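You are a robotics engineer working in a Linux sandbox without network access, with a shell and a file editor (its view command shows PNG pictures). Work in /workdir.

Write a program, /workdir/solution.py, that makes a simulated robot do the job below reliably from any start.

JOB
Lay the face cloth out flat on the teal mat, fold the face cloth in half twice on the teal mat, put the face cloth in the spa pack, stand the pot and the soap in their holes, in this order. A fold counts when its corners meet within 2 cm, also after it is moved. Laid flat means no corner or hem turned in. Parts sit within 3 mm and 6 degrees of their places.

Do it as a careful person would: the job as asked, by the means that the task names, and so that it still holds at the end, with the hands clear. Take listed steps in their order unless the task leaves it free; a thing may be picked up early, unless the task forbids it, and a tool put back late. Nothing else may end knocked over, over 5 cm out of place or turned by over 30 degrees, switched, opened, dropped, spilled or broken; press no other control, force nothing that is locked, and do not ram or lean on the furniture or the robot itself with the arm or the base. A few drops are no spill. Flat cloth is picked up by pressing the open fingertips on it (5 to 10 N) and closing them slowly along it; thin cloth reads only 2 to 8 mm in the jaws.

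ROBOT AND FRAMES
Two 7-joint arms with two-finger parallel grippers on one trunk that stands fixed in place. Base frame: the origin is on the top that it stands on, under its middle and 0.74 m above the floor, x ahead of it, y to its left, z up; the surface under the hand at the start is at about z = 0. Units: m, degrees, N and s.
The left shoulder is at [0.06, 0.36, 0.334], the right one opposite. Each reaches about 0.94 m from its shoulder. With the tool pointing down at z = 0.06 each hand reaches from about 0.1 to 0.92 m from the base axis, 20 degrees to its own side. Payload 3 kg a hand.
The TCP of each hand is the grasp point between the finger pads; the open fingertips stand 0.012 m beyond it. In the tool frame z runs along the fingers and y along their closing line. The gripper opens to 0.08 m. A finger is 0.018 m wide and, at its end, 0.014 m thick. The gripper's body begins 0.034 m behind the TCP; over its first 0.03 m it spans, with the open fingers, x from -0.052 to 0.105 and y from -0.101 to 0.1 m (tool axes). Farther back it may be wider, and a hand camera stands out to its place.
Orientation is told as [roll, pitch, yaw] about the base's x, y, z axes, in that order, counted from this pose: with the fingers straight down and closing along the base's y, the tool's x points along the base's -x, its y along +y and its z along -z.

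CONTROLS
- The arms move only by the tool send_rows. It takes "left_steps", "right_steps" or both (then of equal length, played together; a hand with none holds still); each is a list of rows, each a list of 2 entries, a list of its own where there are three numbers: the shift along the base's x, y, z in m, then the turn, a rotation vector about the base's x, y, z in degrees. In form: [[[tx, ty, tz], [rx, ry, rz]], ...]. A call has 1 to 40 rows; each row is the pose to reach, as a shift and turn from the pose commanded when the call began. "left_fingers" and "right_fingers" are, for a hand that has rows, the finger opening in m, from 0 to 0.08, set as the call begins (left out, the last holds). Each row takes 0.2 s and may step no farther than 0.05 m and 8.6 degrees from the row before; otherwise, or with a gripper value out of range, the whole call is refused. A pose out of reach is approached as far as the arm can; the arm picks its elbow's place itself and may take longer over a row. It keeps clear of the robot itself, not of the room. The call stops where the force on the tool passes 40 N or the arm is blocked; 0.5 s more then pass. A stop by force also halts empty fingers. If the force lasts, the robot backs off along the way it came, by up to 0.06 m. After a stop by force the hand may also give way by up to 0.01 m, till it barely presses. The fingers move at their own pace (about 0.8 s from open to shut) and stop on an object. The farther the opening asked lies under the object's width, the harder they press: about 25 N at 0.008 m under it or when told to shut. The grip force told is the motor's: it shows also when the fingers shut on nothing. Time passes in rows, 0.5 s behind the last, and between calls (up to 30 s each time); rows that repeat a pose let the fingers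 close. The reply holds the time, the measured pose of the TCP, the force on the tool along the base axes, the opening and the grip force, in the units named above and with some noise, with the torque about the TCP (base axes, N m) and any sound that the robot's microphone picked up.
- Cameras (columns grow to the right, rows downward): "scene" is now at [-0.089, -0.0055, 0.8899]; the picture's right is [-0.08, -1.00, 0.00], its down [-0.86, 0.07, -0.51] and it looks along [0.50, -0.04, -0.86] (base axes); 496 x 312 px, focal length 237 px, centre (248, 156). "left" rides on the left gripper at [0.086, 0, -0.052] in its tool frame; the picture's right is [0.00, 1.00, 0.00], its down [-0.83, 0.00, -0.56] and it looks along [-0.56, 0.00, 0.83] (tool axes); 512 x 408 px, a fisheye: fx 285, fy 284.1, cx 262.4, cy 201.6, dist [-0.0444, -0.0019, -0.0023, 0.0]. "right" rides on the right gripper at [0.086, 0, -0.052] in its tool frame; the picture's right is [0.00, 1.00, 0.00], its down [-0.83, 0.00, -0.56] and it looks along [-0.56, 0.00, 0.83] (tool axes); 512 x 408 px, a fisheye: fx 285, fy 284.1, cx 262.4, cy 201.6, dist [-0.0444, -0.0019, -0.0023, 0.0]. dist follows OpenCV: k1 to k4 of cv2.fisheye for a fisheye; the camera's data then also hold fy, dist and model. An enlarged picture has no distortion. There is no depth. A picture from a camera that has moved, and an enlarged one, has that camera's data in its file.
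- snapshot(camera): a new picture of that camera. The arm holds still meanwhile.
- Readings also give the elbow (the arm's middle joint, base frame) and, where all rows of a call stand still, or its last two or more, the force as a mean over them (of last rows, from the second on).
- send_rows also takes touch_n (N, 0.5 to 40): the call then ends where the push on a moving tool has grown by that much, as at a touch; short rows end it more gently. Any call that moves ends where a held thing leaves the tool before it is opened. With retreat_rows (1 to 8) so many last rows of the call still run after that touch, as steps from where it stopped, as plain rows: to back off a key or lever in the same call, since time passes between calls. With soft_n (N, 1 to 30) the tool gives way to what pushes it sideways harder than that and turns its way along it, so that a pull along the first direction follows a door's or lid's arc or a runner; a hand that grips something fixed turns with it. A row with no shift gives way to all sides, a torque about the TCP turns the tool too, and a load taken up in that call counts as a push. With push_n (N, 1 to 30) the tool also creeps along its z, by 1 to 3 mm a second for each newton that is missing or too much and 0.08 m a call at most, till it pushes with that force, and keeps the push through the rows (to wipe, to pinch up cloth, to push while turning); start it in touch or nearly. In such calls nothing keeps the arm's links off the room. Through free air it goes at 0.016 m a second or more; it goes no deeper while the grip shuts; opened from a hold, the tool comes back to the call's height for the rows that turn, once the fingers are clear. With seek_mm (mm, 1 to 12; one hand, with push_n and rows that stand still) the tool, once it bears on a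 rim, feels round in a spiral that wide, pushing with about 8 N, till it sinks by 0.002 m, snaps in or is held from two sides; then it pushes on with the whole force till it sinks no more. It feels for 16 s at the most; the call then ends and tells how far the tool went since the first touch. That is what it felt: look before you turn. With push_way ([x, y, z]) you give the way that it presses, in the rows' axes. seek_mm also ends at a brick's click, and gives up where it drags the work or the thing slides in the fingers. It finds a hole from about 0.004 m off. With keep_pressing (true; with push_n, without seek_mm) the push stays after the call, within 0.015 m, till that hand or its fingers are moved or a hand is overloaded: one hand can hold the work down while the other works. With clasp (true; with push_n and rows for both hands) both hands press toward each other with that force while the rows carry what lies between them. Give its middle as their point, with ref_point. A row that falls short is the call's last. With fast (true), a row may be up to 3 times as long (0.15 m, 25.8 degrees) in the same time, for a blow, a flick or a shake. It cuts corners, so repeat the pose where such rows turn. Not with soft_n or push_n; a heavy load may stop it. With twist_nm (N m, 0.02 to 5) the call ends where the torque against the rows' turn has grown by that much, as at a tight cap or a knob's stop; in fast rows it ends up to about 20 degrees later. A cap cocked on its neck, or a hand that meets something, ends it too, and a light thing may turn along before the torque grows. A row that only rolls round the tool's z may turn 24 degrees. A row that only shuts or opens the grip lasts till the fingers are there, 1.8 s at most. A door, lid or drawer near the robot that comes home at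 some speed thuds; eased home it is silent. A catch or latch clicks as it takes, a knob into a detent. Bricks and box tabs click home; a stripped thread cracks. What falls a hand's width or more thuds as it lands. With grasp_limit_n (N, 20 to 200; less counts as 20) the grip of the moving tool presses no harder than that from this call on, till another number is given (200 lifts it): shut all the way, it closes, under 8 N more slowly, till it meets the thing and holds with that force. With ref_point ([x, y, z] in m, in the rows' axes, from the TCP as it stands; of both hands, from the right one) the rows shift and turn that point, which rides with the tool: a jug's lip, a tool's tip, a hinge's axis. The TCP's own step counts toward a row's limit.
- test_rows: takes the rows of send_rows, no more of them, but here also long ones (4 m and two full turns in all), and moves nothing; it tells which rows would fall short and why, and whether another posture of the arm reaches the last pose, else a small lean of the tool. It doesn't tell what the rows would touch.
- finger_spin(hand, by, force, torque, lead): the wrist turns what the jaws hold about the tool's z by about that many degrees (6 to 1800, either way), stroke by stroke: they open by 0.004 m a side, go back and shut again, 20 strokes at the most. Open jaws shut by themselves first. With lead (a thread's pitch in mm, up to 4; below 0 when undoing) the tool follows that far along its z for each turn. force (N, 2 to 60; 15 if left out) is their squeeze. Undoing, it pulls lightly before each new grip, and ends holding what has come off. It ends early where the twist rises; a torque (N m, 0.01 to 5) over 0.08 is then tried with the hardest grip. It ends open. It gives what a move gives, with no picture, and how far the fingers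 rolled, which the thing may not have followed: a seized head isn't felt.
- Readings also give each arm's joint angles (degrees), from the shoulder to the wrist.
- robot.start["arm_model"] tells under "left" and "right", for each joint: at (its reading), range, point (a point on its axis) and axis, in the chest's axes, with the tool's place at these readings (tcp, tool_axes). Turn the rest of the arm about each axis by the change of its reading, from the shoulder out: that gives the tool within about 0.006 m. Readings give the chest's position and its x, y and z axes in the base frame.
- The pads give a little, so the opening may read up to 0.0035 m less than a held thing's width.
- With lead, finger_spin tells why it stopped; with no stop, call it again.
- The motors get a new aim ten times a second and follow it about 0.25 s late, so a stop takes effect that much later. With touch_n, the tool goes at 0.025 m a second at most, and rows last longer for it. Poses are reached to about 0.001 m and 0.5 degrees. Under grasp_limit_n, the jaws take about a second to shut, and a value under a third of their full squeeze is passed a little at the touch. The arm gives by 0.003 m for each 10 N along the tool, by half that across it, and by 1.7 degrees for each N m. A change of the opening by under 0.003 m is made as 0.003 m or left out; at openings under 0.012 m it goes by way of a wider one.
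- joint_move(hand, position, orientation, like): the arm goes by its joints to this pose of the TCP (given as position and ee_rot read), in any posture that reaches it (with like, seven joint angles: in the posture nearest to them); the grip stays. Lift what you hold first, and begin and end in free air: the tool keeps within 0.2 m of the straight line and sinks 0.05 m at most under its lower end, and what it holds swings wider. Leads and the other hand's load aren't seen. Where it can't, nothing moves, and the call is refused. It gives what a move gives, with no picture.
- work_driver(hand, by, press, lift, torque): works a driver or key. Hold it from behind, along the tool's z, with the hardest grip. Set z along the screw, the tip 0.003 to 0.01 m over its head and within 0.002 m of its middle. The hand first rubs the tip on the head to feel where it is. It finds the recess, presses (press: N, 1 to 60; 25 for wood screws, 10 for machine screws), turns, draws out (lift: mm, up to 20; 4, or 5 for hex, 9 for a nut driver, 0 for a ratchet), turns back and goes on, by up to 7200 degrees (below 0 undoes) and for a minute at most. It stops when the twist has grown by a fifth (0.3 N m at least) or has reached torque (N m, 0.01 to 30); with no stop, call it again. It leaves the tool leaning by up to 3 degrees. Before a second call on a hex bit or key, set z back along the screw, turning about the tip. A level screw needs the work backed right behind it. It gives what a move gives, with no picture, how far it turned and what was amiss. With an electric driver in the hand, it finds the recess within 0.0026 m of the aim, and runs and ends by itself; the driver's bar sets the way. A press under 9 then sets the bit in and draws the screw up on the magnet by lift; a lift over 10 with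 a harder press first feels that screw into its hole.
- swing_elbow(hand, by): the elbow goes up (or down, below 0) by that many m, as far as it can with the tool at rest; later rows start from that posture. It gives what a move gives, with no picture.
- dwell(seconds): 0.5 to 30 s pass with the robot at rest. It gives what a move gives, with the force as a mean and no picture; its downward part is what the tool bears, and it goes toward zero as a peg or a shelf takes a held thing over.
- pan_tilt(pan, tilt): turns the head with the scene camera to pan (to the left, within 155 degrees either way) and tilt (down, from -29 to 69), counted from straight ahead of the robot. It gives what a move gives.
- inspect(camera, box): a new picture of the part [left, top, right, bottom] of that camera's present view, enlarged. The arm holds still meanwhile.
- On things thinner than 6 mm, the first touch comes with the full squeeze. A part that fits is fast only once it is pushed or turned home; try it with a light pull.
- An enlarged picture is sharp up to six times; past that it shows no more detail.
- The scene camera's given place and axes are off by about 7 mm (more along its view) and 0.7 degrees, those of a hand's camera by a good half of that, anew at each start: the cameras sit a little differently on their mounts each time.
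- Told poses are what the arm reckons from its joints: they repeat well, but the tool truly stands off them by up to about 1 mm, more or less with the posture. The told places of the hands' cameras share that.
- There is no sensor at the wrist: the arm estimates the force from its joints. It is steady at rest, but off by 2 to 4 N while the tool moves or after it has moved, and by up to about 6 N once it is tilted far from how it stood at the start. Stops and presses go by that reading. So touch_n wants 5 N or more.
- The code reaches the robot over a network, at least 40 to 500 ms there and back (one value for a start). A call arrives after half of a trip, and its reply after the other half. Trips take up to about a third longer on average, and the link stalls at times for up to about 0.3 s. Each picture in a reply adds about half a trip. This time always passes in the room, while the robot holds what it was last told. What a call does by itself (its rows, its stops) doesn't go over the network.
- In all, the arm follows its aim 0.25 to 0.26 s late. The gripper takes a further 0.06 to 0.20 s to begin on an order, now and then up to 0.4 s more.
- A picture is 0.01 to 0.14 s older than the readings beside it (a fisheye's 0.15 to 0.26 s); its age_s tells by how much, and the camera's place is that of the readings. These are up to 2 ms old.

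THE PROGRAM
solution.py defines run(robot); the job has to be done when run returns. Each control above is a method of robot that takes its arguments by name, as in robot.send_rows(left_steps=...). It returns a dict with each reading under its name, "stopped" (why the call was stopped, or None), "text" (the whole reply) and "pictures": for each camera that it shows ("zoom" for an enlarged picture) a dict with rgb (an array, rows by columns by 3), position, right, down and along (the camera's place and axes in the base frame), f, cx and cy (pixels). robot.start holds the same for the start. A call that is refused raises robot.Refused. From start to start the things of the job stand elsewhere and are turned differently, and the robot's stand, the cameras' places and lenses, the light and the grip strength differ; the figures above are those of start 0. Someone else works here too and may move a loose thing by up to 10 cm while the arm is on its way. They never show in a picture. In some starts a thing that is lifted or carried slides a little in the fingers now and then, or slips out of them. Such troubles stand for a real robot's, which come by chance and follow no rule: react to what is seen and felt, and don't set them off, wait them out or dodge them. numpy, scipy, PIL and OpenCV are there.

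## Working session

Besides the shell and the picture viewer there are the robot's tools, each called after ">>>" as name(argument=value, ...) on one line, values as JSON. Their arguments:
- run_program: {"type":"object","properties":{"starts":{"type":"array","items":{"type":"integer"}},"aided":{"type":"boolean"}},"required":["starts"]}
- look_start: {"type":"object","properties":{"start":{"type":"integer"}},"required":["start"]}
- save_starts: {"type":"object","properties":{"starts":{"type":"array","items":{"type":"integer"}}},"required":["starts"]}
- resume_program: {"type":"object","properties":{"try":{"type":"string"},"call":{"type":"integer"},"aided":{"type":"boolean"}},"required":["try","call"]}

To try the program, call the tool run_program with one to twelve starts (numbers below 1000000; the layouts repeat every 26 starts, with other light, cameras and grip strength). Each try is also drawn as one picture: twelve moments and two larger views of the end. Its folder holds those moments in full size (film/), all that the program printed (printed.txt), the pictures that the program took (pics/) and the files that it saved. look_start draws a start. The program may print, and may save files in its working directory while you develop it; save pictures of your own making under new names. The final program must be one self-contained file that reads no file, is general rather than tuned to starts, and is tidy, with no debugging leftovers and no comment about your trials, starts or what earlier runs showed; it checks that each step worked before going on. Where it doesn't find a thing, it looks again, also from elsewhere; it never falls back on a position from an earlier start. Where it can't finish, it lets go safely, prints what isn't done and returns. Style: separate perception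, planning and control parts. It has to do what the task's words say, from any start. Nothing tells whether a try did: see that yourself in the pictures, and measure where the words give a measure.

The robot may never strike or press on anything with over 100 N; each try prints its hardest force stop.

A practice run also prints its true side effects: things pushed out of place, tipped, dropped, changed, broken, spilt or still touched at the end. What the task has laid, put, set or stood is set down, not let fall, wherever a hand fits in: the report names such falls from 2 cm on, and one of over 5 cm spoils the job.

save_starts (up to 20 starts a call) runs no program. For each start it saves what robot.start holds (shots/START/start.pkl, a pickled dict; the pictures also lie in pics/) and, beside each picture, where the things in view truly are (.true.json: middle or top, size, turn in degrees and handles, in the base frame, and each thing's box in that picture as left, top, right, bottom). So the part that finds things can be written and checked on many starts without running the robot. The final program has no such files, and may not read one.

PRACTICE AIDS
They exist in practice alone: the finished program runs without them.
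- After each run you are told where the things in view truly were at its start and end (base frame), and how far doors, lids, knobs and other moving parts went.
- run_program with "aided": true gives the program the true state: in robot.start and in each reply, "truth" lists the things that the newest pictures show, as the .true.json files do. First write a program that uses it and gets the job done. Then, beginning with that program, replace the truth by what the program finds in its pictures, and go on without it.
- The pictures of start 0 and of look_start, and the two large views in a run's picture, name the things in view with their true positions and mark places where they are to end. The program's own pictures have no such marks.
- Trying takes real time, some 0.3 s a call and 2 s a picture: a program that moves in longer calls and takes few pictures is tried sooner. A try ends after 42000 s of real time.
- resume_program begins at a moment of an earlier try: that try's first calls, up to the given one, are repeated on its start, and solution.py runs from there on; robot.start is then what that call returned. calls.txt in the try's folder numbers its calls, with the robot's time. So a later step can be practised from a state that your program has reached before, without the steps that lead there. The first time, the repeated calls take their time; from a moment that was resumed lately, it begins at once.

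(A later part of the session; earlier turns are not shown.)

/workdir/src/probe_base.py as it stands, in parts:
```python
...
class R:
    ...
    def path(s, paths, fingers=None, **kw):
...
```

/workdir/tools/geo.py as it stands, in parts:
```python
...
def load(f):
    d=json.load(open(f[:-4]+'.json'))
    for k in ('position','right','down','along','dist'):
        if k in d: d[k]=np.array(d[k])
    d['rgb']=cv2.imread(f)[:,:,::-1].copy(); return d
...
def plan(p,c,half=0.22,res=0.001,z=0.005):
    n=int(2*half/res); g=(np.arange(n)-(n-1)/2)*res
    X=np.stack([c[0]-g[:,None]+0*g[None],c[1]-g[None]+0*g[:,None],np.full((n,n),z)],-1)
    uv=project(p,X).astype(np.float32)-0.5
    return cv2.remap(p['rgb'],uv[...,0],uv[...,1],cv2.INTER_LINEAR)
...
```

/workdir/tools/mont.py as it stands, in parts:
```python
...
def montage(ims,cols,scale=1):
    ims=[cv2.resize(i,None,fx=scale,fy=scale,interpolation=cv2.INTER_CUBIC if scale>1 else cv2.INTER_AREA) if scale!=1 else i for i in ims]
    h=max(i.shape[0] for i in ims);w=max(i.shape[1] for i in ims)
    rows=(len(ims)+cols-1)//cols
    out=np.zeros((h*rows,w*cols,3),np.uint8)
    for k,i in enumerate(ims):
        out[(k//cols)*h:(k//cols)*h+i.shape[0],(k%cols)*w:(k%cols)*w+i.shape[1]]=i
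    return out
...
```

```bash
cd /workdir; cat src/p10.py src/p11.py; cat tools/geo.py tools/mont.py tools/dry.py tools/res.sh
```

```text
STARTS=[2,28,80,106,5,31,57,83,12,38,11,63]
#     w, over, lat, push
F2=[(0.042,0.003,0.025,8),(0.05,0.003,0.025,12),(0.042,-0.002,0.025,12),(0.042,0.003,0.045,12),(0.05,0.003,0.045,8),(0.045,-0.002,0.045,8),
    (0.042,0.003,0.07,8),(0.05,-0.002,0.07,12),(0.045,0.010,0.03,8),(0.036,0.003,0.03,12),(0.045,0.010,0.055,12),(0.055,-0.002,0.035,8)]
def pinchp(r,hands,push):
    still={h:(None,None) for h in hands}
    r.move(still,hold=2,push_n=push); r.show('press')
    r.move(still,push_n=push,fingers={h:0 for h in hands}); r.show('shut')
def fold1b(robot,r,yc,c,L,xe=0.45,w=0.04):
    a=(c[0,:2]+c[3,:2])/2; b=(c[1,:2]+c[2,:2])/2; e=(a-b)/np.linalg.norm(a-b); th=ang(e)
    pl=a-e*0.018; pr=b+e*0.018; sep=np.linalg.norm(pl-pr); m=(pl+pr)/2
    down(r,{'left':(*pl,th-180),'right':(*pr,th)},z=0.016,fingers={'left':w,'right':w}); pinch(r,['left','right'])
    def P(dx,z,l):
        p=pair((xe+dx,yc),sep,90,z); return ((*p[0],0,l),(*p[1],0,-l))
    go(r,[pair(m,sep,th,0.10),pair(m,sep,th,0.17),P(0.17,0.18,L)],step=0.03); rep(r,'hang')
    go(r,[P(0.15,0.14,L),P(0.11,0.11,min(L,50)),P(0.03,0.05,min(L,20)),P(0,0.028,0)],step=0.025)
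    go(r,[P(0,0.028,0)],fingers={'left':0.05,'right':0.05})
    c,t=look(r,yc,'fold1'); print('RES fold1',L,t['lies_open'],t['top_z'],np.round((c[0]-c[3])*1000),np.round((c[1]-c[2])*1000))
    return c,t
def run(robot):
    quiet()
    import time,os; T0=time.time(); st=int(os.getcwd().split('start')[-1]); k=STARTS.index(st)
    r=R(robot); Y=np.array([0,1.0]); X=np.array([1.0,0])
    yc,c,t=flat(robot,r,st,0.065)
    c,t=fold1b(robot,r,yc,c,[45,65,85][k%3])
    w,over,lat,push=F2[k]; inn=over+w/2
    K=(c[0,:2]+c[3,:2])/2; R_=(c[1,:2]+c[2,:2])/2; n=(K-R_)/np.linalg.norm(K-R_); q=np.array([n[1],-n[0]])
    K=K+n*((c[3,:2]-K)@n)
    p=K-n*inn-q*lat; yaw=ang(n)-90
    via(r,{'right':[(0.5,-0.48,0.29,20)]})
    for tr in range(2):
        down(r,{'left':(*p,yaw)},z=0.016,fingers={'left':w}); pinchp(r,['left'],push)
        if r.last['left_width']>0.0062: break
        w+=0.012; inn=over+w/2; p=K-n*inn-q*lat
        via(r,{'left':[here(r,'left',0.0)]},fingers={'left':w}); via(r,{'left':[here(r,'left',0.05)]})
    robot.snapshot(camera='left')
    e=R_-q*lat+n*(inn+w/2+0.010)
    L=[(*(p+(e-p)*f),z,yaw) for f,z in[(0.03,0.04),(0.25,0.09),(0.5,0.11),(0.75,0.095),(0.95,0.06),(1,0.045)]]
    via(r,{'left':L},step=0.02); t=zoom(r,'held'); print('RES held',F2[k],rel(np.array(t['own_corners']),Y)); robot.snapshot(camera='left')
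    via(r,{'left':[L[-1]]},fingers={'left':0.07})
    def above(tag,cen):
        via(r,{'left':[here(r,'left',0.06),(cen[0]+0.075,cen[1],0.25,0,25)]})
        o=robot.snapshot(camera='left'); t=thing(o,'face cloth'); c=np.array(t['own_corners'])
        print('RES',tag,t['lies_open'],t['top_z'],rel(c,Y),np.round(c[:,2]*1000).astype(int)); return c,t,o
    cen=R_+n*0.075-q*0.075
    c,t,o=above('fold2',cen)
    for l in (0.03,0.11):
        if t['top_z']<0.043 and max(c[0,2],c[3,2])<0.032: break
        s=R_-q*l
        via(r,{'left':[(*(s+n*0.11),0.08,yaw),(*(s+n*0.11),0.042,yaw),(*(s+n*0.085),0.038,yaw),(*(s+n*0.055),0.042,yaw),(*(s+n*0.02),0.056,yaw),(*(s+n*0.0),0.056,yaw)]},fingers={'left':0.0},step=0.015)
        c,t,o=above('swept',cen)
    w,over,zr,push=[(0.07,0.012,0.05,12),(0.08,0.006,0.05,12),(0.075,0.015,0.05,16),(0.07,-0.004,0.05,12)][k%4]; inn=over+w/2
    cen=np.array(t['centre'][:2]); P=cloth_points(o['pictures']['left'],cen,0.015); tip=P[np.abs(P[:,0]-cen[0])<0.02][:,1].min()
    p=np.array([cen[0]+[0.0,0.025,0.045][k//4],tip+inn])
    down(r,{'left':(*p,0)},z=0.014,zs=0.06,fingers={'left':w}); pinchp(r,['left'],push); robot.snapshot(camera='left')
    via(r,{'left':[(*p,0.06,0),(*(p+[0,0.06]),0.14,0),(*(p+[0,0.07]),0.22,0)]},step=0.03); zoom(r,'hang')
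    B=thing(robot.start,'spa pack','top'); b=np.array(B['top'][:2]); yaw=B['yaw']%180-90; n=-unit(yaw+90)
    b2=b+(p[0]-cen[0])*unit(yaw); e=b2+n*(0.07-inn-0.008)
    via(r,{'left':[(*(b2-n*0.08),0.22,yaw),(*(b2-n*0.08),0.145,yaw)]})
    E=(*e,zr,yaw)
    via(r,{'left':[(*(b2-n*0.06),0.12,yaw),(*(e-n*0.015),zr+0.01,yaw),E]},step=0.025); robot.snapshot(camera='left')
    via(r,{'left':[E]},fingers={'left':w})
    c,t,o=above('pack %s'%((w,over,push),),b); print('RES off',np.round((t['centre'][:2]-b)*1000))
    print('real',time.time()-T0)
def run(robot):
    quiet()
    import time,os; st=int(os.getcwd().split('start')[-1])
    r=R(robot); S=robot.start
    my=thing(S,'teal mat','top')['top'][1]; P=thing(S,'spa pack'); pot=thing(S,'night cream pot'); soap=thing(S,'boxed soap'); cl_=thing(S,'face cloth')
    for box in ([110,80,270,200],[230,80,390,220]): robot.inspect(camera='scene',box=box)
    o=robot.test_rows(left_steps=[[[0,-0.1,0],[0,0,0]]]); print('TEST',{k:v for k,v in o.items() if k!='truth'})
    o=robot.test_rows(left_steps=[[[0,-0.1,0],[0,0,0]],[[0.3,-0.7,-0.1],[0,0,60]]]); print('TEST',{k:v for k,v in o.items() if k!='truth'})
    def both(): robot.snapshot(camera='left'); robot.snapshot(camera='right')
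    via(r,{'left':[(0.56,my+0.15,0.27,0,15)],'right':[(0.56,my-0.15,0.27,0,15)]}); both()
    via(r,{'left':[(0.5,my+0.14,0.29,-90)],'right':[(0.5,my-0.14,0.29,90)]}); both()
    via(r,{'left':[(0.50,my+0.15,0.29,-170)],'right':[(0.50,my-0.15,0.29,170)]}); both()
    tc=cl_['centre']
    via(r,{'left':[(0.5,my+0.25,0.29,-60)],'right':[(tc[0]+0.03,tc[1]+0.07,0.25,90,25)]}); robot.snapshot(camera='right')
    via(r,{'right':[(0.58,-0.48,0.28,20)]})
    pc=np.array(P['centre'][:2]); a=unit(P['yaw']); b=unit(P['yaw']+90)
    yaw=P['yaw']%180-90
    H={'pot':pc+a*0.103-b*0.050,'soap':pc+a*0.103+b*0.036}
    ic=pc+a*0.103
    def over(p,z,yaw,pitch=25):
        c=-unit(yaw)*(0.086*np.cos(np.radians(pitch))-0.052*np.sin(np.radians(pitch)))
        via(r,{'left':[(*(np.array(p[:2])-c),z,yaw,pitch)]}); return robot.snapshot(camera='left')
    over(pc,0.25,0); over(H['pot'],0.10,yaw); over(H['soap'],0.10,yaw)
    q=pc+a*0.103-b*0.087
    via(r,{'left':[(*q,0.08,yaw),(*q,0.05,yaw)]},fingers={'left':0.0}); via(r,{'left':[(*q,0.015,yaw)]},touch_n=5,step=0.004); r.show('RES insert top'); via(r,{'left':[(*q,0.1,yaw)]})
    for name,t,full in (('pot',pot,'night cream pot'),('soap',soap,'boxed soap')):
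        via(r,{'left':[here(r,'left',0.05)]},fingers={'left':0.06})
        o=over(t['centre'],0.2,0); t=thing(o,full); p=np.array(t['centre'][:2])
        g=0 if name=='pot' else (t['yaw']+90+120)%180-120
        if name=='pot': g=(ang(np.array(soap['centre'][:2])-p)+120)%180-120
        o=over(p,0.10,g); t=thing(o,full); p=np.array(t['centre'][:2]); print('TRUE',t)
        via(r,{'left':[(*p,0.07,g)]}); o=robot.snapshot(camera='left'); t=thing(o,full); p=np.array(t['centre'][:2])
        via(r,{'left':[(*p,0.05,g),(*p,0.031,g)]},step=0.01)
        r.move({'left':(None,None)},fingers={'left':0},grasp_limit_n=20,hold=2); r.show('RES grip')
        o=robot.snapshot(camera='left'); print('RES held',thing(o,full))
        h=H[name]
        via(r,{'left':[(*p,0.09,g),(*h,0.09,yaw),(*h,0.062,yaw)]}); o=robot.snapshot(camera='left'); print('RES above',thing(o,full))
        via(r,{'left':[(*h,0.033,yaw)]},touch_n=6,step=0.004); r.show('RES in')
        if r.pos('left')[2]>0.04:
            r.move({'left':(None,None)},hold=2,push_n=8,seek_mm=7); r.show('RES seek')
        o=robot.snapshot(camera='left')
        w=r.last['left_width']; r.move({'left':(None,None)},fingers={'left':w+0.010},hold=2); via(r,{'left':[here(r,'left',0.05)]},step=0.02)
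        o=over(h,0.10,yaw); t=thing(o,full); P2=thing(o,'spa pack'); d=np.array(t['centre'][:2])-P2['centre'][:2]
        print('RES placed',t,'hole',round(d@a,4),round(d@b,4),P2['centre'],P['centre'])
    over(pc,0.25,0)
import json,cv2,numpy as np,glob,os
def load(f):
    d=json.load(open(f[:-4]+'.json'))
    for k in ('position','right','down','along','dist'):
        if k in d: d[k]=np.array(d[k])
    d['rgb']=cv2.imread(f)[:,:,::-1].copy(); return d
def project(p,X):
    d=np.asarray(X,float)-p['position']
    x,y,z=d@p['right'],d@p['down'],d@p['along']
    if p.get('model')=='fisheye':
        r=np.hypot(x,y)+1e-12; t=np.arctan2(r,z); k=p['dist']
        td=t*(1+k[0]*t**2+k[1]*t**4+k[2]*t**6+k[3]*t**8)
        return np.stack([p['cx']+p['f']*td*x/r,p['cy']+p['fy']*td*y/r],-1)
    return np.stack([p['cx']+p['f']*x/z,p['cy']+p['f']*y/z],-1)
def plan(p,c,half=0.22,res=0.001,z=0.005):
    n=int(2*half/res); g=(np.arange(n)-(n-1)/2)*res
    X=np.stack([c[0]-g[:,None]+0*g[None],c[1]-g[None]+0*g[:,None],np.full((n,n),z)],-1)
    uv=project(p,X).astype(np.float32)-0.5
    return cv2.remap(p['rgb'],uv[...,0],uv[...,1],cv2.INTER_LINEAR)
def looks(d):
    fs=sorted(glob.glob(d+'/pics/*.png')); out=[]
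    for f in fs:
        if '000_' in f or 'scene' in f or 'zoom' in f: continue
        j=json.load(open(f[:-4]+'.json'))
        if j['position'][2]>0.3: out.append(f)
    return out
import sys,cv2,numpy as np
def montage(ims,cols,scale=1):
    ims=[cv2.resize(i,None,fx=scale,fy=scale,interpolation=cv2.INTER_CUBIC if scale>1 else cv2.INTER_AREA) if scale!=1 else i for i in ims]
    h=max(i.shape[0] for i in ims);w=max(i.shape[1] for i in ims)
    rows=(len(ims)+cols-1)//cols
    out=np.zeros((h*rows,w*cols,3),np.uint8)
    for k,i in enumerate(ims):
        out[(k//cols)*h:(k//cols)*h+i.shape[0],(k%cols)*w:(k%cols)*w+i.shape[1]]=i
    return out
if __name__=='__main__':
    out,cols,scale=sys.argv[1],int(sys.argv[2]),float(sys.argv[3])
    ims=[]
    for f in sys.argv[4:]:
        im=cv2.imread(f)
        cv2.putText(im,'/'.join(f.split('/')[-3::2])[-30:],(3,12),0,0.4,(0,255,255),1)
        ims.append(im)
    cv2.imwrite(out,montage(ims,cols,scale))
"""Dry run of solution.py against a fake robot that only follows its rows (catches python errors, refused rows)."""
import sys,os,pickle,json,runpy,copy,numpy as np
from scipy.spatial.transform import Rotation as Rot
st=sys.argv[1]
class Fake:
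    class Refused(Exception): pass
    def __init__(s):
        s.start=pickle.load(open('/workdir/shots/%d/start.pkl'%(int(st)%26),'rb'))
        T=json.load(open('/workdir/shots/%d/pics/000_scene.true.json'%(int(st)%26)))['things']
        s.start['truth']=copy.deepcopy(T)
        for t in T:
            if t['name']=='face cloth': t.update(own_corners=[[.35,.14,.003],[.35,-.16,.003],[.65,-.16,.003],[.65,.14,.003]],centre=[.5,-.01,.003],lies_open=float(os.environ.get('OPEN',0.96)),top_z=0.008)
        s.s=dict(s.start,truth=T,stopped=None,text=''); s.n=0
    def send_rows(s,**k):
        s.n+=1; s.s=dict(s.s); L=set()
        for h in('left','right'):
            if h+'_steps' not in k: continue
            R=k[h+'_steps']; json.dumps(k); assert 1<=len(R)<=40; L.add(len(R)); p,q=np.zeros(3),Rot.identity()
            for a,b in R:
                b=Rot.from_rotvec(b,degrees=True); assert np.linalg.norm(a-p)<=0.05 and np.degrees((b*q.inv()).magnitude())<=8.6; p,q=np.array(a),b
            s.s[h+'_position']=list(p+s.s[h+'_position']); s.s[h+'_ee_rot']=list((q*Rot.from_euler('xyz',s.s[h+'_ee_rot'],degrees=True)).as_euler('xyz',degrees=True))
            if h+'_fingers' in k: s.s[h+'_width']=max(k[h+'_fingers'],0.008)
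        assert len(L)==1; s.s['t']+=0.2*L.pop()+0.7
        return s.s
    def __getattr__(s,n): return lambda **k: s.s
os.makedirs('/tmp/dry_start'+st,exist_ok=True); os.chdir('/tmp/dry_start'+st)
f=Fake(); runpy.run_path('/workdir/solution.py')['run'](f); print('dry ok',f.n,round(f.s['t']),file=sys.stderr)
#!/bin/bash
cd /workdir; N=$1; shift
for s in "$@"; do echo -n "== $s "; grep -E "^RES|^shut|TXT|Error" runs/${N}_start$s/log.txt | sed -E 's/^shut t ([0-9.]+) \|l [^w]*w([0-9.]+) g([0-9.]+) \|r [^w]*w([0-9.]+) g([0-9.]+)/w \2 \4/; s/ 0\.0(79|80|49|50|8|5)[0-9]?$//' | cut -c1-140 | tr '\n' ';' | sed 's/RES/\n /g'; echo; done
```

```bash
cd /workdir; ls runs/019_start5/pics | head -60 | tr '\n' ' '; echo; ls runs/018_start5/pics | grep png | tr '\n' ' '; cat runs/018_start5/log.txt | cut -c1-200; python3 tools/mont.py view/m.png 3 1 runs/018_start5/pics/*.png
```

```text
000_left.json 000_left.png 000_right.json 000_right.png 000_scene.json 000_scene.png 001_zoom.json 001_zoom.png 002_zoom.json 002_zoom.png 006_left.json 006_left.png 007_right.json 007_right.png 010_left.json 010_left.png 011_right.json 011_right.png 013_left.json 013_left.png 014_right.json 014_right.png 017_right.json 017_right.png 021_left.json 021_left.png 023_left.json 023_left.png 025_left.json 025_left.png 033_left.json 033_left.png 035_left.json 035_left.png 037_left.json 037_left.png 041_left.json 041_left.png 043_left.json 043_left.png 046_left.json 046_left.png 050_left.json 050_left.png 054_left.json 054_left.png 056_left.json 056_left.png 059_left.json 059_left.png 062_left.json 062_left.png 065_left.json 065_left.png 067_left.json 067_left.png 072_left.json 072_left.png 074_left.json 074_left.png 
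000_left.png 000_right.png 000_scene.png 010_right.png 024_left.png 025_right.png 038_left.png 039_right.png 051_left.png 052_right.png 060_left.png 063_zoom.png 064_left.png 067_left.png 071_left.png 075_left.png 081_left.png 084_zoom.png 087_left.png 091_left.png  t 6.2 |l [0.2923, -0.2626, 0.0264] F[1.2, -3.6, 0.5] w0.0362 g0.1 |r [0.5806, -0.4791, 0.28] F[-1.7, 0.9, 0.1] w0.0799 g0.1
press t 7.5 |l [0.2925, -0.2629, 0.0201] F[0.7, -1.2, 7.9] w0.0362 g0.0 |r [0.5805, -0.4792, 0.2801] F[-1.5, 0.8, 0.1] w0.0799 g0.1
shut t 9.5 |l [0.2925, -0.2629, 0.0202] F[1.3, -0.6, 6.3] w0.0043 g32.1 |r [0.5805, -0.4792, 0.2801] F[-1.3, 0.8, 0.3] w0.0799 g0.0
pulled 0.159 t 11.8 |l [0.2507, -0.1087, 0.0952] F[0.1, -2.2, -1.8] w0.0041 g32.0 |r [0.5805, -0.4792, 0.28] F[-1.5, 1.1, 0.2] w0.0799 g0.0
pulled t 11.8 cloth [[0.269, -0.343, 0.05], [0.47, -0.374, 0.007], [0.47, -0.221, 0.007], [0.228, -0.109, 0.053]] 0.53 0.093
 t 19.2 |l [0.2508, -0.1088, 0.0951] F[-0.2, -2.1, -0.9] w0.0041 g31.7 |r [0.455, -0.245, 0.028] F[0.0, 1.7, 0.5] w0.04 g0.0
press t 20.4 |l [0.2509, -0.1089, 0.0951] F[0.1, -2.2, -1.1] w0.0041 g32.4 |r [0.4556, -0.2451, 0.0235] F[1.7, -0.5, 5.3] w0.0397 g0.1
shut t 22.1 |l [0.251, -0.109, 0.095] F[1.0, -3.0, -1.5] w0.0041 g32.5 |r [0.4549, -0.2432, 0.0225] F[-1.4, 5.6, 9.8] w0.0084 g32.2
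 t 23.3 |l [0.2507, -0.1089, 0.0951] F[-0.2, -1.9, -0.8] w0.0041 g31.7 |r [0.4548, -0.2472, 0.0963] F[1.3, -0.6, -1.1] w0.0067 g27.5
two t 23.3 cloth [[0.268, -0.342, 0.049], [0.47, -0.375, 0.007], [0.473, -0.238, 0.068], [0.228, -0.11, 0.053]] 0.52 0.11
up t 26.7 |l [0.36, 0.1285, 0.3356] F[1.7, -2.0, -1.7] w0.0041 g31.7 |r [0.3594, -0.1195, 0.3362] F[0.2, 2.0, -0.1] w0.0062 g25.6
stretch t 28.1 |l [0.3605, 0.1343, 0.336] F[0.4, -4.6, -3.3] w0.0041 g32.2 |r [0.36, -0.1253, 0.3367] F[0.8, 5.1, -1.1] w0.0062 g25.8
stretched t 28.1 cloth [[0.378, 0.114, 0.088], [0.304, -0.152, 0.153], [0.372, -0.136, 0.312], [0.359, 0.155, 0.292]] 0.13 0.351
laid t 32.6 |l [0.5904, 0.1337, 0.0642] F[0.2, -2.6, -1.6] w0.0041 g31.8 |r [0.59, -0.1235, 0.065] F[-1.9, 3.9, -1.4] w0.0062 g25.8
held t 32.6 cloth [[0.364, 0.111, 0.003], [0.433, -0.179, 0.003], [0.601, -0.136, 0.038], [0.586, 0.154, 0.021]] 0.72 0.08
lay1 t 35.7 cloth [[0.365, 0.112, 0.003], [0.432, -0.179, 0.003], [0.603, -0.143, 0.003], [0.599, 0.148, 0.005]] 0.79 0.029
RES first 0.065 0.79 0.029 [0.299 0.175 0.291 0.237]
down t 40.7 |l [0.3888, 0.1017, 0.0166] F[-0.3, -0.2, 0.8] w0.0348 g0.1 |r [0.4483, -0.16, 0.0169] F[0.2, 2.4, 1.3] w0.0351 g0.1
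press t 41.9 |l [0.389, 0.1013, 0.0159] F[0.8, -0.7, 5.4] w0.0348 g0.1 |r [0.4485, -0.1597, 0.0157] F[-1.4, 2.2, 7.1] w0.0351 g0.1
shut t 47.6 |l [0.3902, 0.101, 0.0157] F[0.8, -1.9, 7.6] w0.0054 g7.1 |r [0.4491, -0.1594, 0.0158] F[0.4, 4.4, 8.1] w0.0035 g25.1
up t 50.6 |l [0.6986, 0.139, 0.3255] F[1.9, -4.4, -1.0] w0.0051 g6.2 |r [0.6992, -0.1287, 0.3271] F[-2.4, 4.6, -0.1] w0.003 g22.7
laid t 55.0 |l [0.3818, 0.1387, 0.0504] F[1.6, -0.9, -1.0] w0.0051 g5.7 |r [0.3814, -0.1285, 0.0467] F[0.9, 2.1, -0.9] w0.003 g23.7
held t 55.0 cloth [[0.38, 0.152, 0.037], [0.37, -0.136, 0.02], [0.649, -0.142, 0.003], [0.638, 0.159, 0.003]] 0.94 0.048
lay2 t 58.8 cloth [[0.34, 0.152, 0.003], [0.352, -0.146, 0.003], [0.649, -0.142, 0.003], [0.638, 0.159, 0.003]] 1.0 0.008
RES lay 1.0 0.008 [0.298 0.297 0.301 0.298]
down t 63.5 |l [0.4894, 0.1375, 0.0186] F[0.6, -1.2, -1.3] w0.0402 g0.1 |r [0.499, -0.1263, 0.0165] F[0.0, 1.8, 2.9] w0.0402 g0.1
press t 64.7 |l [0.4905, 0.1376, 0.0157] F[-1.1, 0.5, 10.1] w0.0402 g0.1 |r [0.4993, -0.1263, 0.0162] F[-1.7, 1.0, 7.2] w0.0402 g0.1
shut t 67.1 |l [0.491, 0.1372, 0.0158] F[1.2, -0.3, 7.0] w0.0043 g32.3 |r [0.5003, -0.1258, 0.0161] F[-0.8, 2.4, 7.3] w0.0043 g31.7
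hang t 70.8 cloth [[0.627, 0.159, 0.034], [0.629, -0.141, 0.036], [0.645, -0.143, 0.039], [0.648, 0.157, 0.052]] 0.12 0.177
fold1 t 77.3 cloth [[0.575, 0.157, 0.007], [0.573, -0.141, 0.003], [0.585, -0.144, 0.008], [0.586, 0.154, 0.007]] 0.54 0.017
RES fold1 65 0.54 0.017 [-11.   3.   0.] [-12.   3.  -5.]
down t 85.1 |l [0.5361, 0.1264, 0.0183] F[-0.8, -0.5, 1.6] w0.0494 g0.0 |r [0.4991, -0.481, 0.2859] F[0.7, 0.6, -1.0] w0.0502 g0.1
press t 86.4 |l [0.5364, 0.126, 0.0172] F[-0.8, -0.7, 8.2] w0.0494 g0.0 |r [0.4991, -0.481, 0.2859] F[0.6, 0.5, -1.2] w0.0502 g0.2
shut t 88.4 |l [0.5371, 0.1241, 0.0174] F[0.1, -4.2, 8.9] w0.0081 g31.1 |r [0.4991, -0.481, 0.2859] F[0.6, 0.8, -1.0] w0.0502 g0.0
held cloth ([[0.573, -0.059, 0.025], [0.578, -0.125, 0.003], [0.59, -0.128, 0.008], [0.577, -0.061, 0.029]], 0.28, 0.06)
RES held (0.05, 0.003, 0.045, 8) along [34, -32, -35, 32] across [-6, -1, 11, -2] max 71
RES fold2 0.29 0.044 along [3, 8, 5, -15] across [-7, -1, 11, -2] max 23 [20  3  7 15]
RES swept 0.29 0.044 along [3, 8, 5, -15] across [-7, -1, 11, -2] max 23 [20  3  7 15]
RES swept 0.29 0.042 along [3, 8, 5, -15] across [-6, -1, 11, -2] max 23 [20  3  7 15]
down t 117.1 |l [0.5374, -0.0949, 0.026] F[0.1, -0.2, 1.2] w0.0702 g0.2 |r [0.4991, -0.481, 0.2859] F[0.9, 0.1, -0.7] w0.0502 g0.2
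press t 118.8 |l [0.5377, -0.0967, 0.023] F[0.2, -3.9, 7.4] w0.0694 g0.1 |r [0.499, -0.4811, 0.286] F[1.0, 0.4, -0.7] w0.0502 g0.2
shut t 121.9 |l [0.5389, -0.0949, 0.0236] F[-0.7, 3.0, 14.2] w0.0165 g28.4 |r [0.4991, -0.481, 0.286] F[1.0, 0.3, -0.7] w0.0502 g0.0
hang cloth ([[0.565, -0.041, 0.216], [0.572, -0.034, 0.192], [0.582, -0.047, 0.2], [0.57, -0.055, 0.19]], 0.14, 0.234)
RES pack (0.07, 0.012, 12) 0.29 0.036 along [5, 13, -4, -15] across [-5, 7, 8, -9] max 32 [21  7  7 10]
RES off [5. 0.]
real 1153.9142034053802
```

View /workdir/view/m.png

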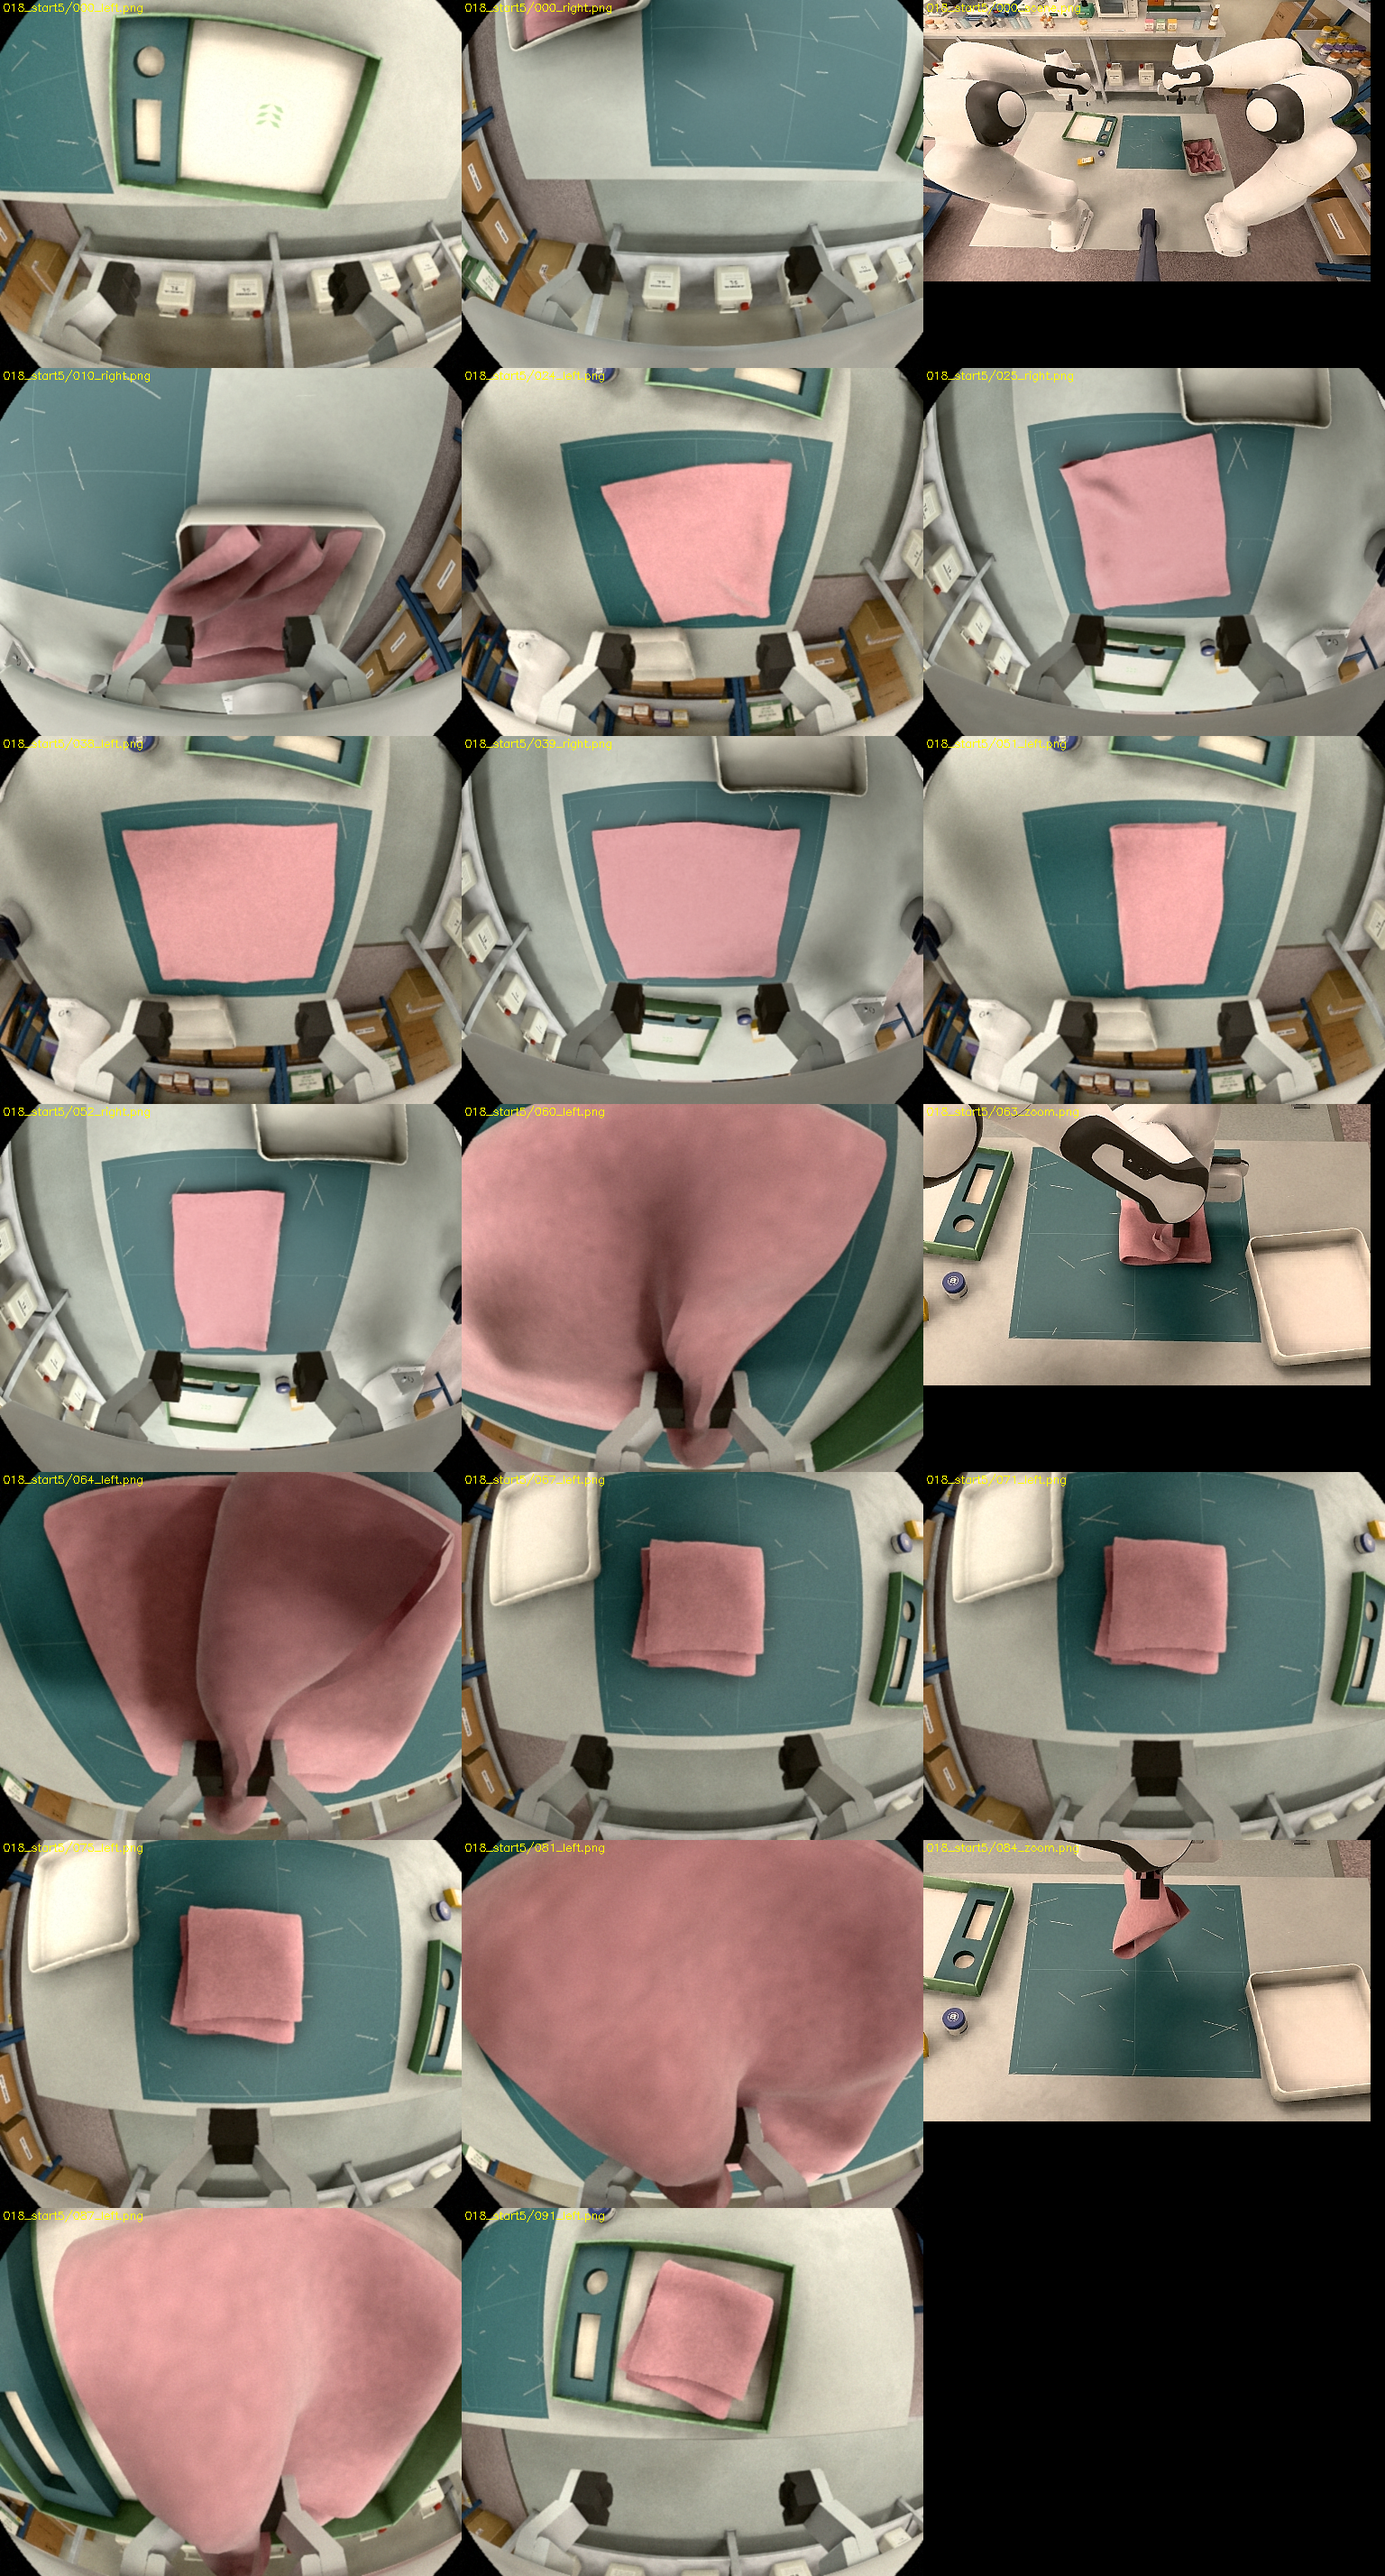

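```bash
cd /workdir; python3 - <<'E'
import json,numpy as np
u=lambda a:np.array([np.cos(np.radians(a)),np.sin(np.radians(a))])
for s in range(13):
    T=json.load(open(f'shots/{s}/pics/000_scene.true.json'))['things']
    g=lambda n,k:next((t for t in T if t['name']==n and k in t),None)
    if s==0:
        for t in T: print({k:v for k,v in t.items() if k!='box'})
    m=g('teal mat','top'); tr=g('face cloth tray','centre') or {1:dict(centre=[0.292,-0.28],yaw=99),10:dict(centre=[0.337,-0.284],yaw=54)}[s]
    P=g('spa pack','centre'); c=np.array(tr['centre'][:2]); my=m['top'][1]
    K=np.array([c+a*u(tr['yaw']-90)+b*u(tr['yaw']) for a in(-.105,.105) for b in(-.095,.095)]); k=K[K[:,1].argmax()]
    Q=np.array([np.array(P['centre'][:2])+a*u(P['yaw'])+b*u(P['yaw']+90) for a in(-.145,.145) for b in(-.108,.108)])
    pot=g('night cream pot','centre'); so=g('boxed soap','centre')
    print(s,'mat',m['top'],'tray',c,tr['yaw'],'top corner',np.round(k-[0,my],3),'pack',P['centre'][:2],P['yaw'],'min y rel',round(Q[:,1].min()-my,3),'pot',pot and pot['centre'][:2],'soap',so and (so['centre'][:2],so['yaw']))
E
python3 - <<'E'
import sys,glob; sys.path.insert(0,'/workdir/tools')
from geo import *; from mont import montage
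ims=[]
for s in [0,1,2,3,4,5,6,7,8,9,10,12]:
    f=sorted(glob.glob(f'/workdir/runs/019_start{s}/pics/*_right.png'))[4]; p=load(f)
    T=json.load(open(f'/workdir/shots/{s}/pics/000_scene.true.json'))['things']; c=[t for t in T if t['name']=='face cloth'][0]['centre']
    ims.append(plan(p,c,0.17,0.0009,0.038)[:,:,::-1].copy())
cv2.imwrite('/workdir/view/m.png',montage(ims,4))
E
```

```text
{'name': 'face cloth', 'centre': [0.298, -0.378, 0.018], 'corners': [[0.349, -0.494, 0.007], [0.415, -0.358, 0.007], [0.242, -0.256, 0.011], [0.174, -0.421, 0.016]], 'top_z': 0.048, 'own_corners': [[0.174, -0.421, 0.016], [0.349, -0.494, 0.007], [0.415, -0.358, 0.007], [0.242, -0.256, 0.011]], 'lies_open': 0.4}
{'name': 'teal mat', 'top': [0.5, -0.11, 0.0], 'size': [0.39, 0.39], 'yaw': 90.0}
{'name': 'spa pack', 'top': [0.576, 0.206, 0.004], 'size': [0.204, 0.206], 'yaw': 85.0}
{'name': 'spa pack', 'centre': [0.579, 0.244, 0.018], 'size': [0.29, 0.216, 0.035], 'yaw': 85.0, 'tilt': 0, 'foot_top_z': [0.0, 0.035]}
{'name': 'night cream pot', 'centre': [0.403, 0.186, 0.016], 'size': [0.035, 0.035, 0.032], 'yaw': 102.0, 'tilt': 0, 'foot_top_z': [0.0, 0.032]}
{'name': 'boxed soap', 'centre': [0.375, 0.302, 0.014], 'size': [0.033, 0.085, 0.027], 'yaw': 14.0, 'tilt': 0, 'foot_top_z': [0.0, 0.027]}
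{'name': 'face cloth tray', 'centre': [0.3, -0.377, 0.02], 'size': [0.19, 0.21, 0.04], 'yaw': 67.0, 'tilt': 0, 'foot_top_z': [0.0, 0.04]}
0 mat [0.5, -0.11, 0.0] tray [ 0.3   -0.377] 67.0 top corner [ 0.24  -0.139] pack [0.579, 0.244] 85.0 min y rel 0.2 pot [0.403, 0.186] soap ([0.375, 0.302], 14.0)
1 mat [0.5, -0.01, 0.0] tray [ 0.292 -0.28 ] 99 top corner [ 0.381 -0.16 ] pack [0.567, 0.345] 90.0 min y rel 0.21 pot [0.375, 0.287] soap ([0.387, 0.362], 117.0)
2 mat [0.5, -0.06, 0.0] tray [ 0.416 -0.276] 64.0 top corner [ 0.363 -0.085] pack [0.551, 0.451] -81.0 min y rel 0.351 pot [0.418, 0.243] soap ([0.347, 0.32], -52.0)
3 mat [0.5, -0.01, 0.0] tray [ 0.413 -0.246] 129.0 top corner [ 0.435 -0.096] pack [0.579, 0.343] 87.0 min y rel 0.203 pot [0.401, 0.279] soap ([0.37, 0.351], 114.0)
4 mat [0.5, -0.01, 0.0] tray [ 0.324 -0.268] 55.0 top corner [ 0.292 -0.12 ] pack [0.576, 0.343] 89.0 min y rel 0.206 pot [0.41, 0.258] soap ([0.379, 0.374], -87.0)
5 mat [0.5, -0.01, 0.0] tray [ 0.38  -0.299] 97.0 top corner [ 0.473 -0.182] pack [0.571, 0.375] -99.0 min y rel 0.225 pot [0.387, 0.277] soap ([0.338, 0.359], -166.0)
6 mat [0.5, -0.01, 0.0] tray [ 0.281 -0.317] 95.0 top corner [ 0.377 -0.203] pack [0.565, 0.345] 80.0 min y rel 0.193 pot [0.371, 0.248] soap ([0.33, 0.356], 54.0)
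7 mat [0.5, -0.01, 0.0] tray [ 0.47  -0.231] 117.0 top corner [ 0.52  -0.089] pack [0.578, 0.337] 91.0 min y rel 0.2 pot [0.414, 0.274] soap ([0.361, 0.355], 111.0)
8 mat [0.5, -0.01, 0.0] tray [ 0.41  -0.316] 83.0 top corner [ 0.317 -0.199] pack [0.565, 0.345] 88.0 min y rel 0.206 pot [0.408, 0.264] soap ([0.386, 0.364], -144.0)
9 mat [0.5, -0.01, 0.0] tray [ 0.34  -0.246] 101.0 top corner [ 0.425 -0.123] pack [0.575, 0.34] 93.0 min y rel 0.2 pot [0.405, 0.259] soap ([0.331, 0.392], -48.0)
10 mat [0.5, -0.01, 0.0] tray [ 0.337 -0.284] 54 top corner [ 0.308 -0.135] pack [0.562, 0.343] 86.0 min y rel 0.201 pot [0.395, 0.258] soap ([0.355, 0.358], -21.0)
11 mat [0.5, -0.01, 0.0] tray [ 0.451 -0.255] 96.0 top corner [ 0.545 -0.14 ] pack [0.578, 0.383] -86.0 min y rel 0.241 pot [0.41, 0.286] soap ([0.384, 0.374], 131.0)
12 mat [0.5, -0.01, 0.0] tray [ 0.361 -0.245] 63.0 top corner [ 0.311 -0.103] pack [0.581, 0.339] 94.0 min y rel 0.197 pot [0.381, 0.289] soap ([0.33, 0.363], 68.0)
```

View /workdir/view/m.png

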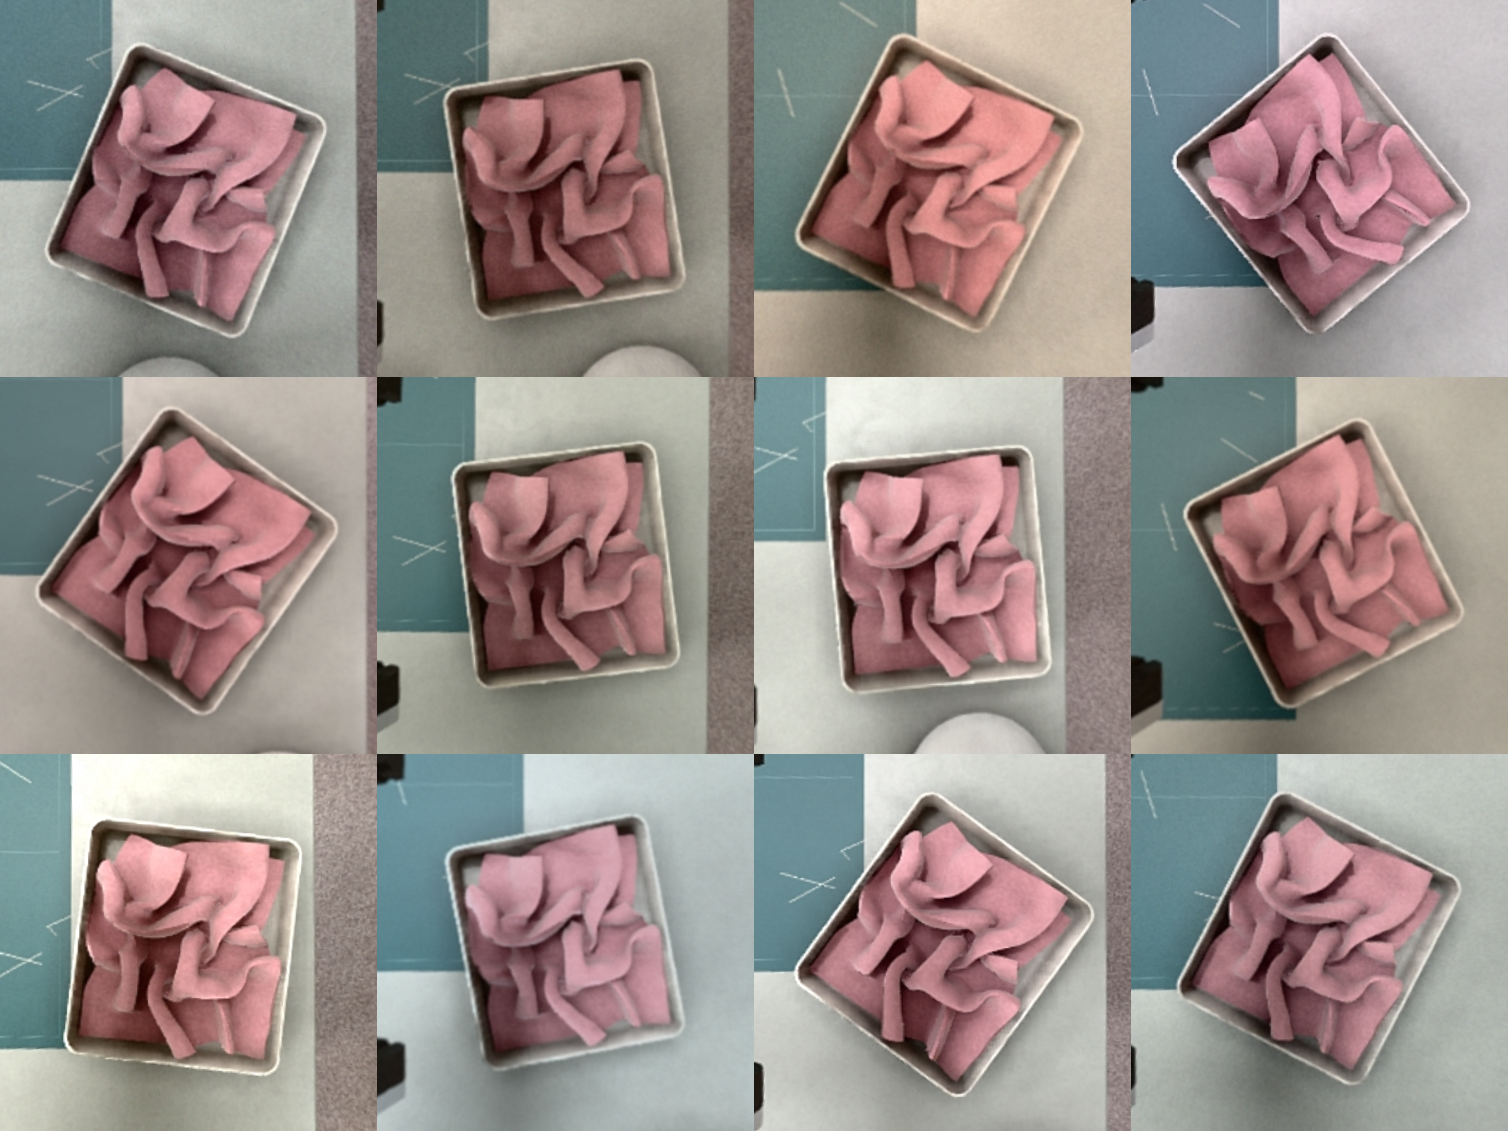

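>>> look_start(start=25)

```text
t: 0.0
left_position: [0.5626, 0.2065, 0.3115]
left_ee_rot: [0.0, 0.1, 0.0]
left_contact_force: [0.0, 0.0, 0.0]
left_torque: [0.0, 0.0, 0.0]
left_width: 0.0801
left_grip_force: 0.0
left_joint angles: [11.7, -2.4, 5.2, 124.6, 0.3, 58.0, 16.8]
left_elbow: [0.126, 0.3392, 0.6529]
right_position: [0.4979, -0.2211, 0.2409]
right_ee_rot: [0.0, -0.1, 0.0]
right_contact_force: [0.0, 0.0, 0.0]
right_torque: [0.0, 0.0, 0.0]
right_width: 0.0801
right_grip_force: 0.0
right_joint angles: [12.5, -7.7, 5.1, 142.2, 0.9, 45.4, 16.9]
right_elbow: [0.0959, -0.344, 0.6581]
chest position: [-0.0001, 0.0001, 0.334]
chest axes: [[1.0, 0.0, 0.0], [0.0, 1.0, 0.0], [0.0, 0.0, 1.0]]
head pan, tilt: [-8.2, 57.2]
pictures: runs/020_start25/pics/000_scene.png, runs/020_start25/pics/000_right.png, runs/020_start25/pics/000_left.png
```

```bash
cd /workdir; ls runs/020_start25 runs/020_start25/pics; python3 tools/mont.py view/m.png 1 2.4 runs/020_start25/pics/000_scene.png
```

```text
runs/020_start25:
pics

runs/020_start25/pics:
000_left.json
000_left.png
000_right.json
000_right.png
000_scene.json
000_scene.png
```

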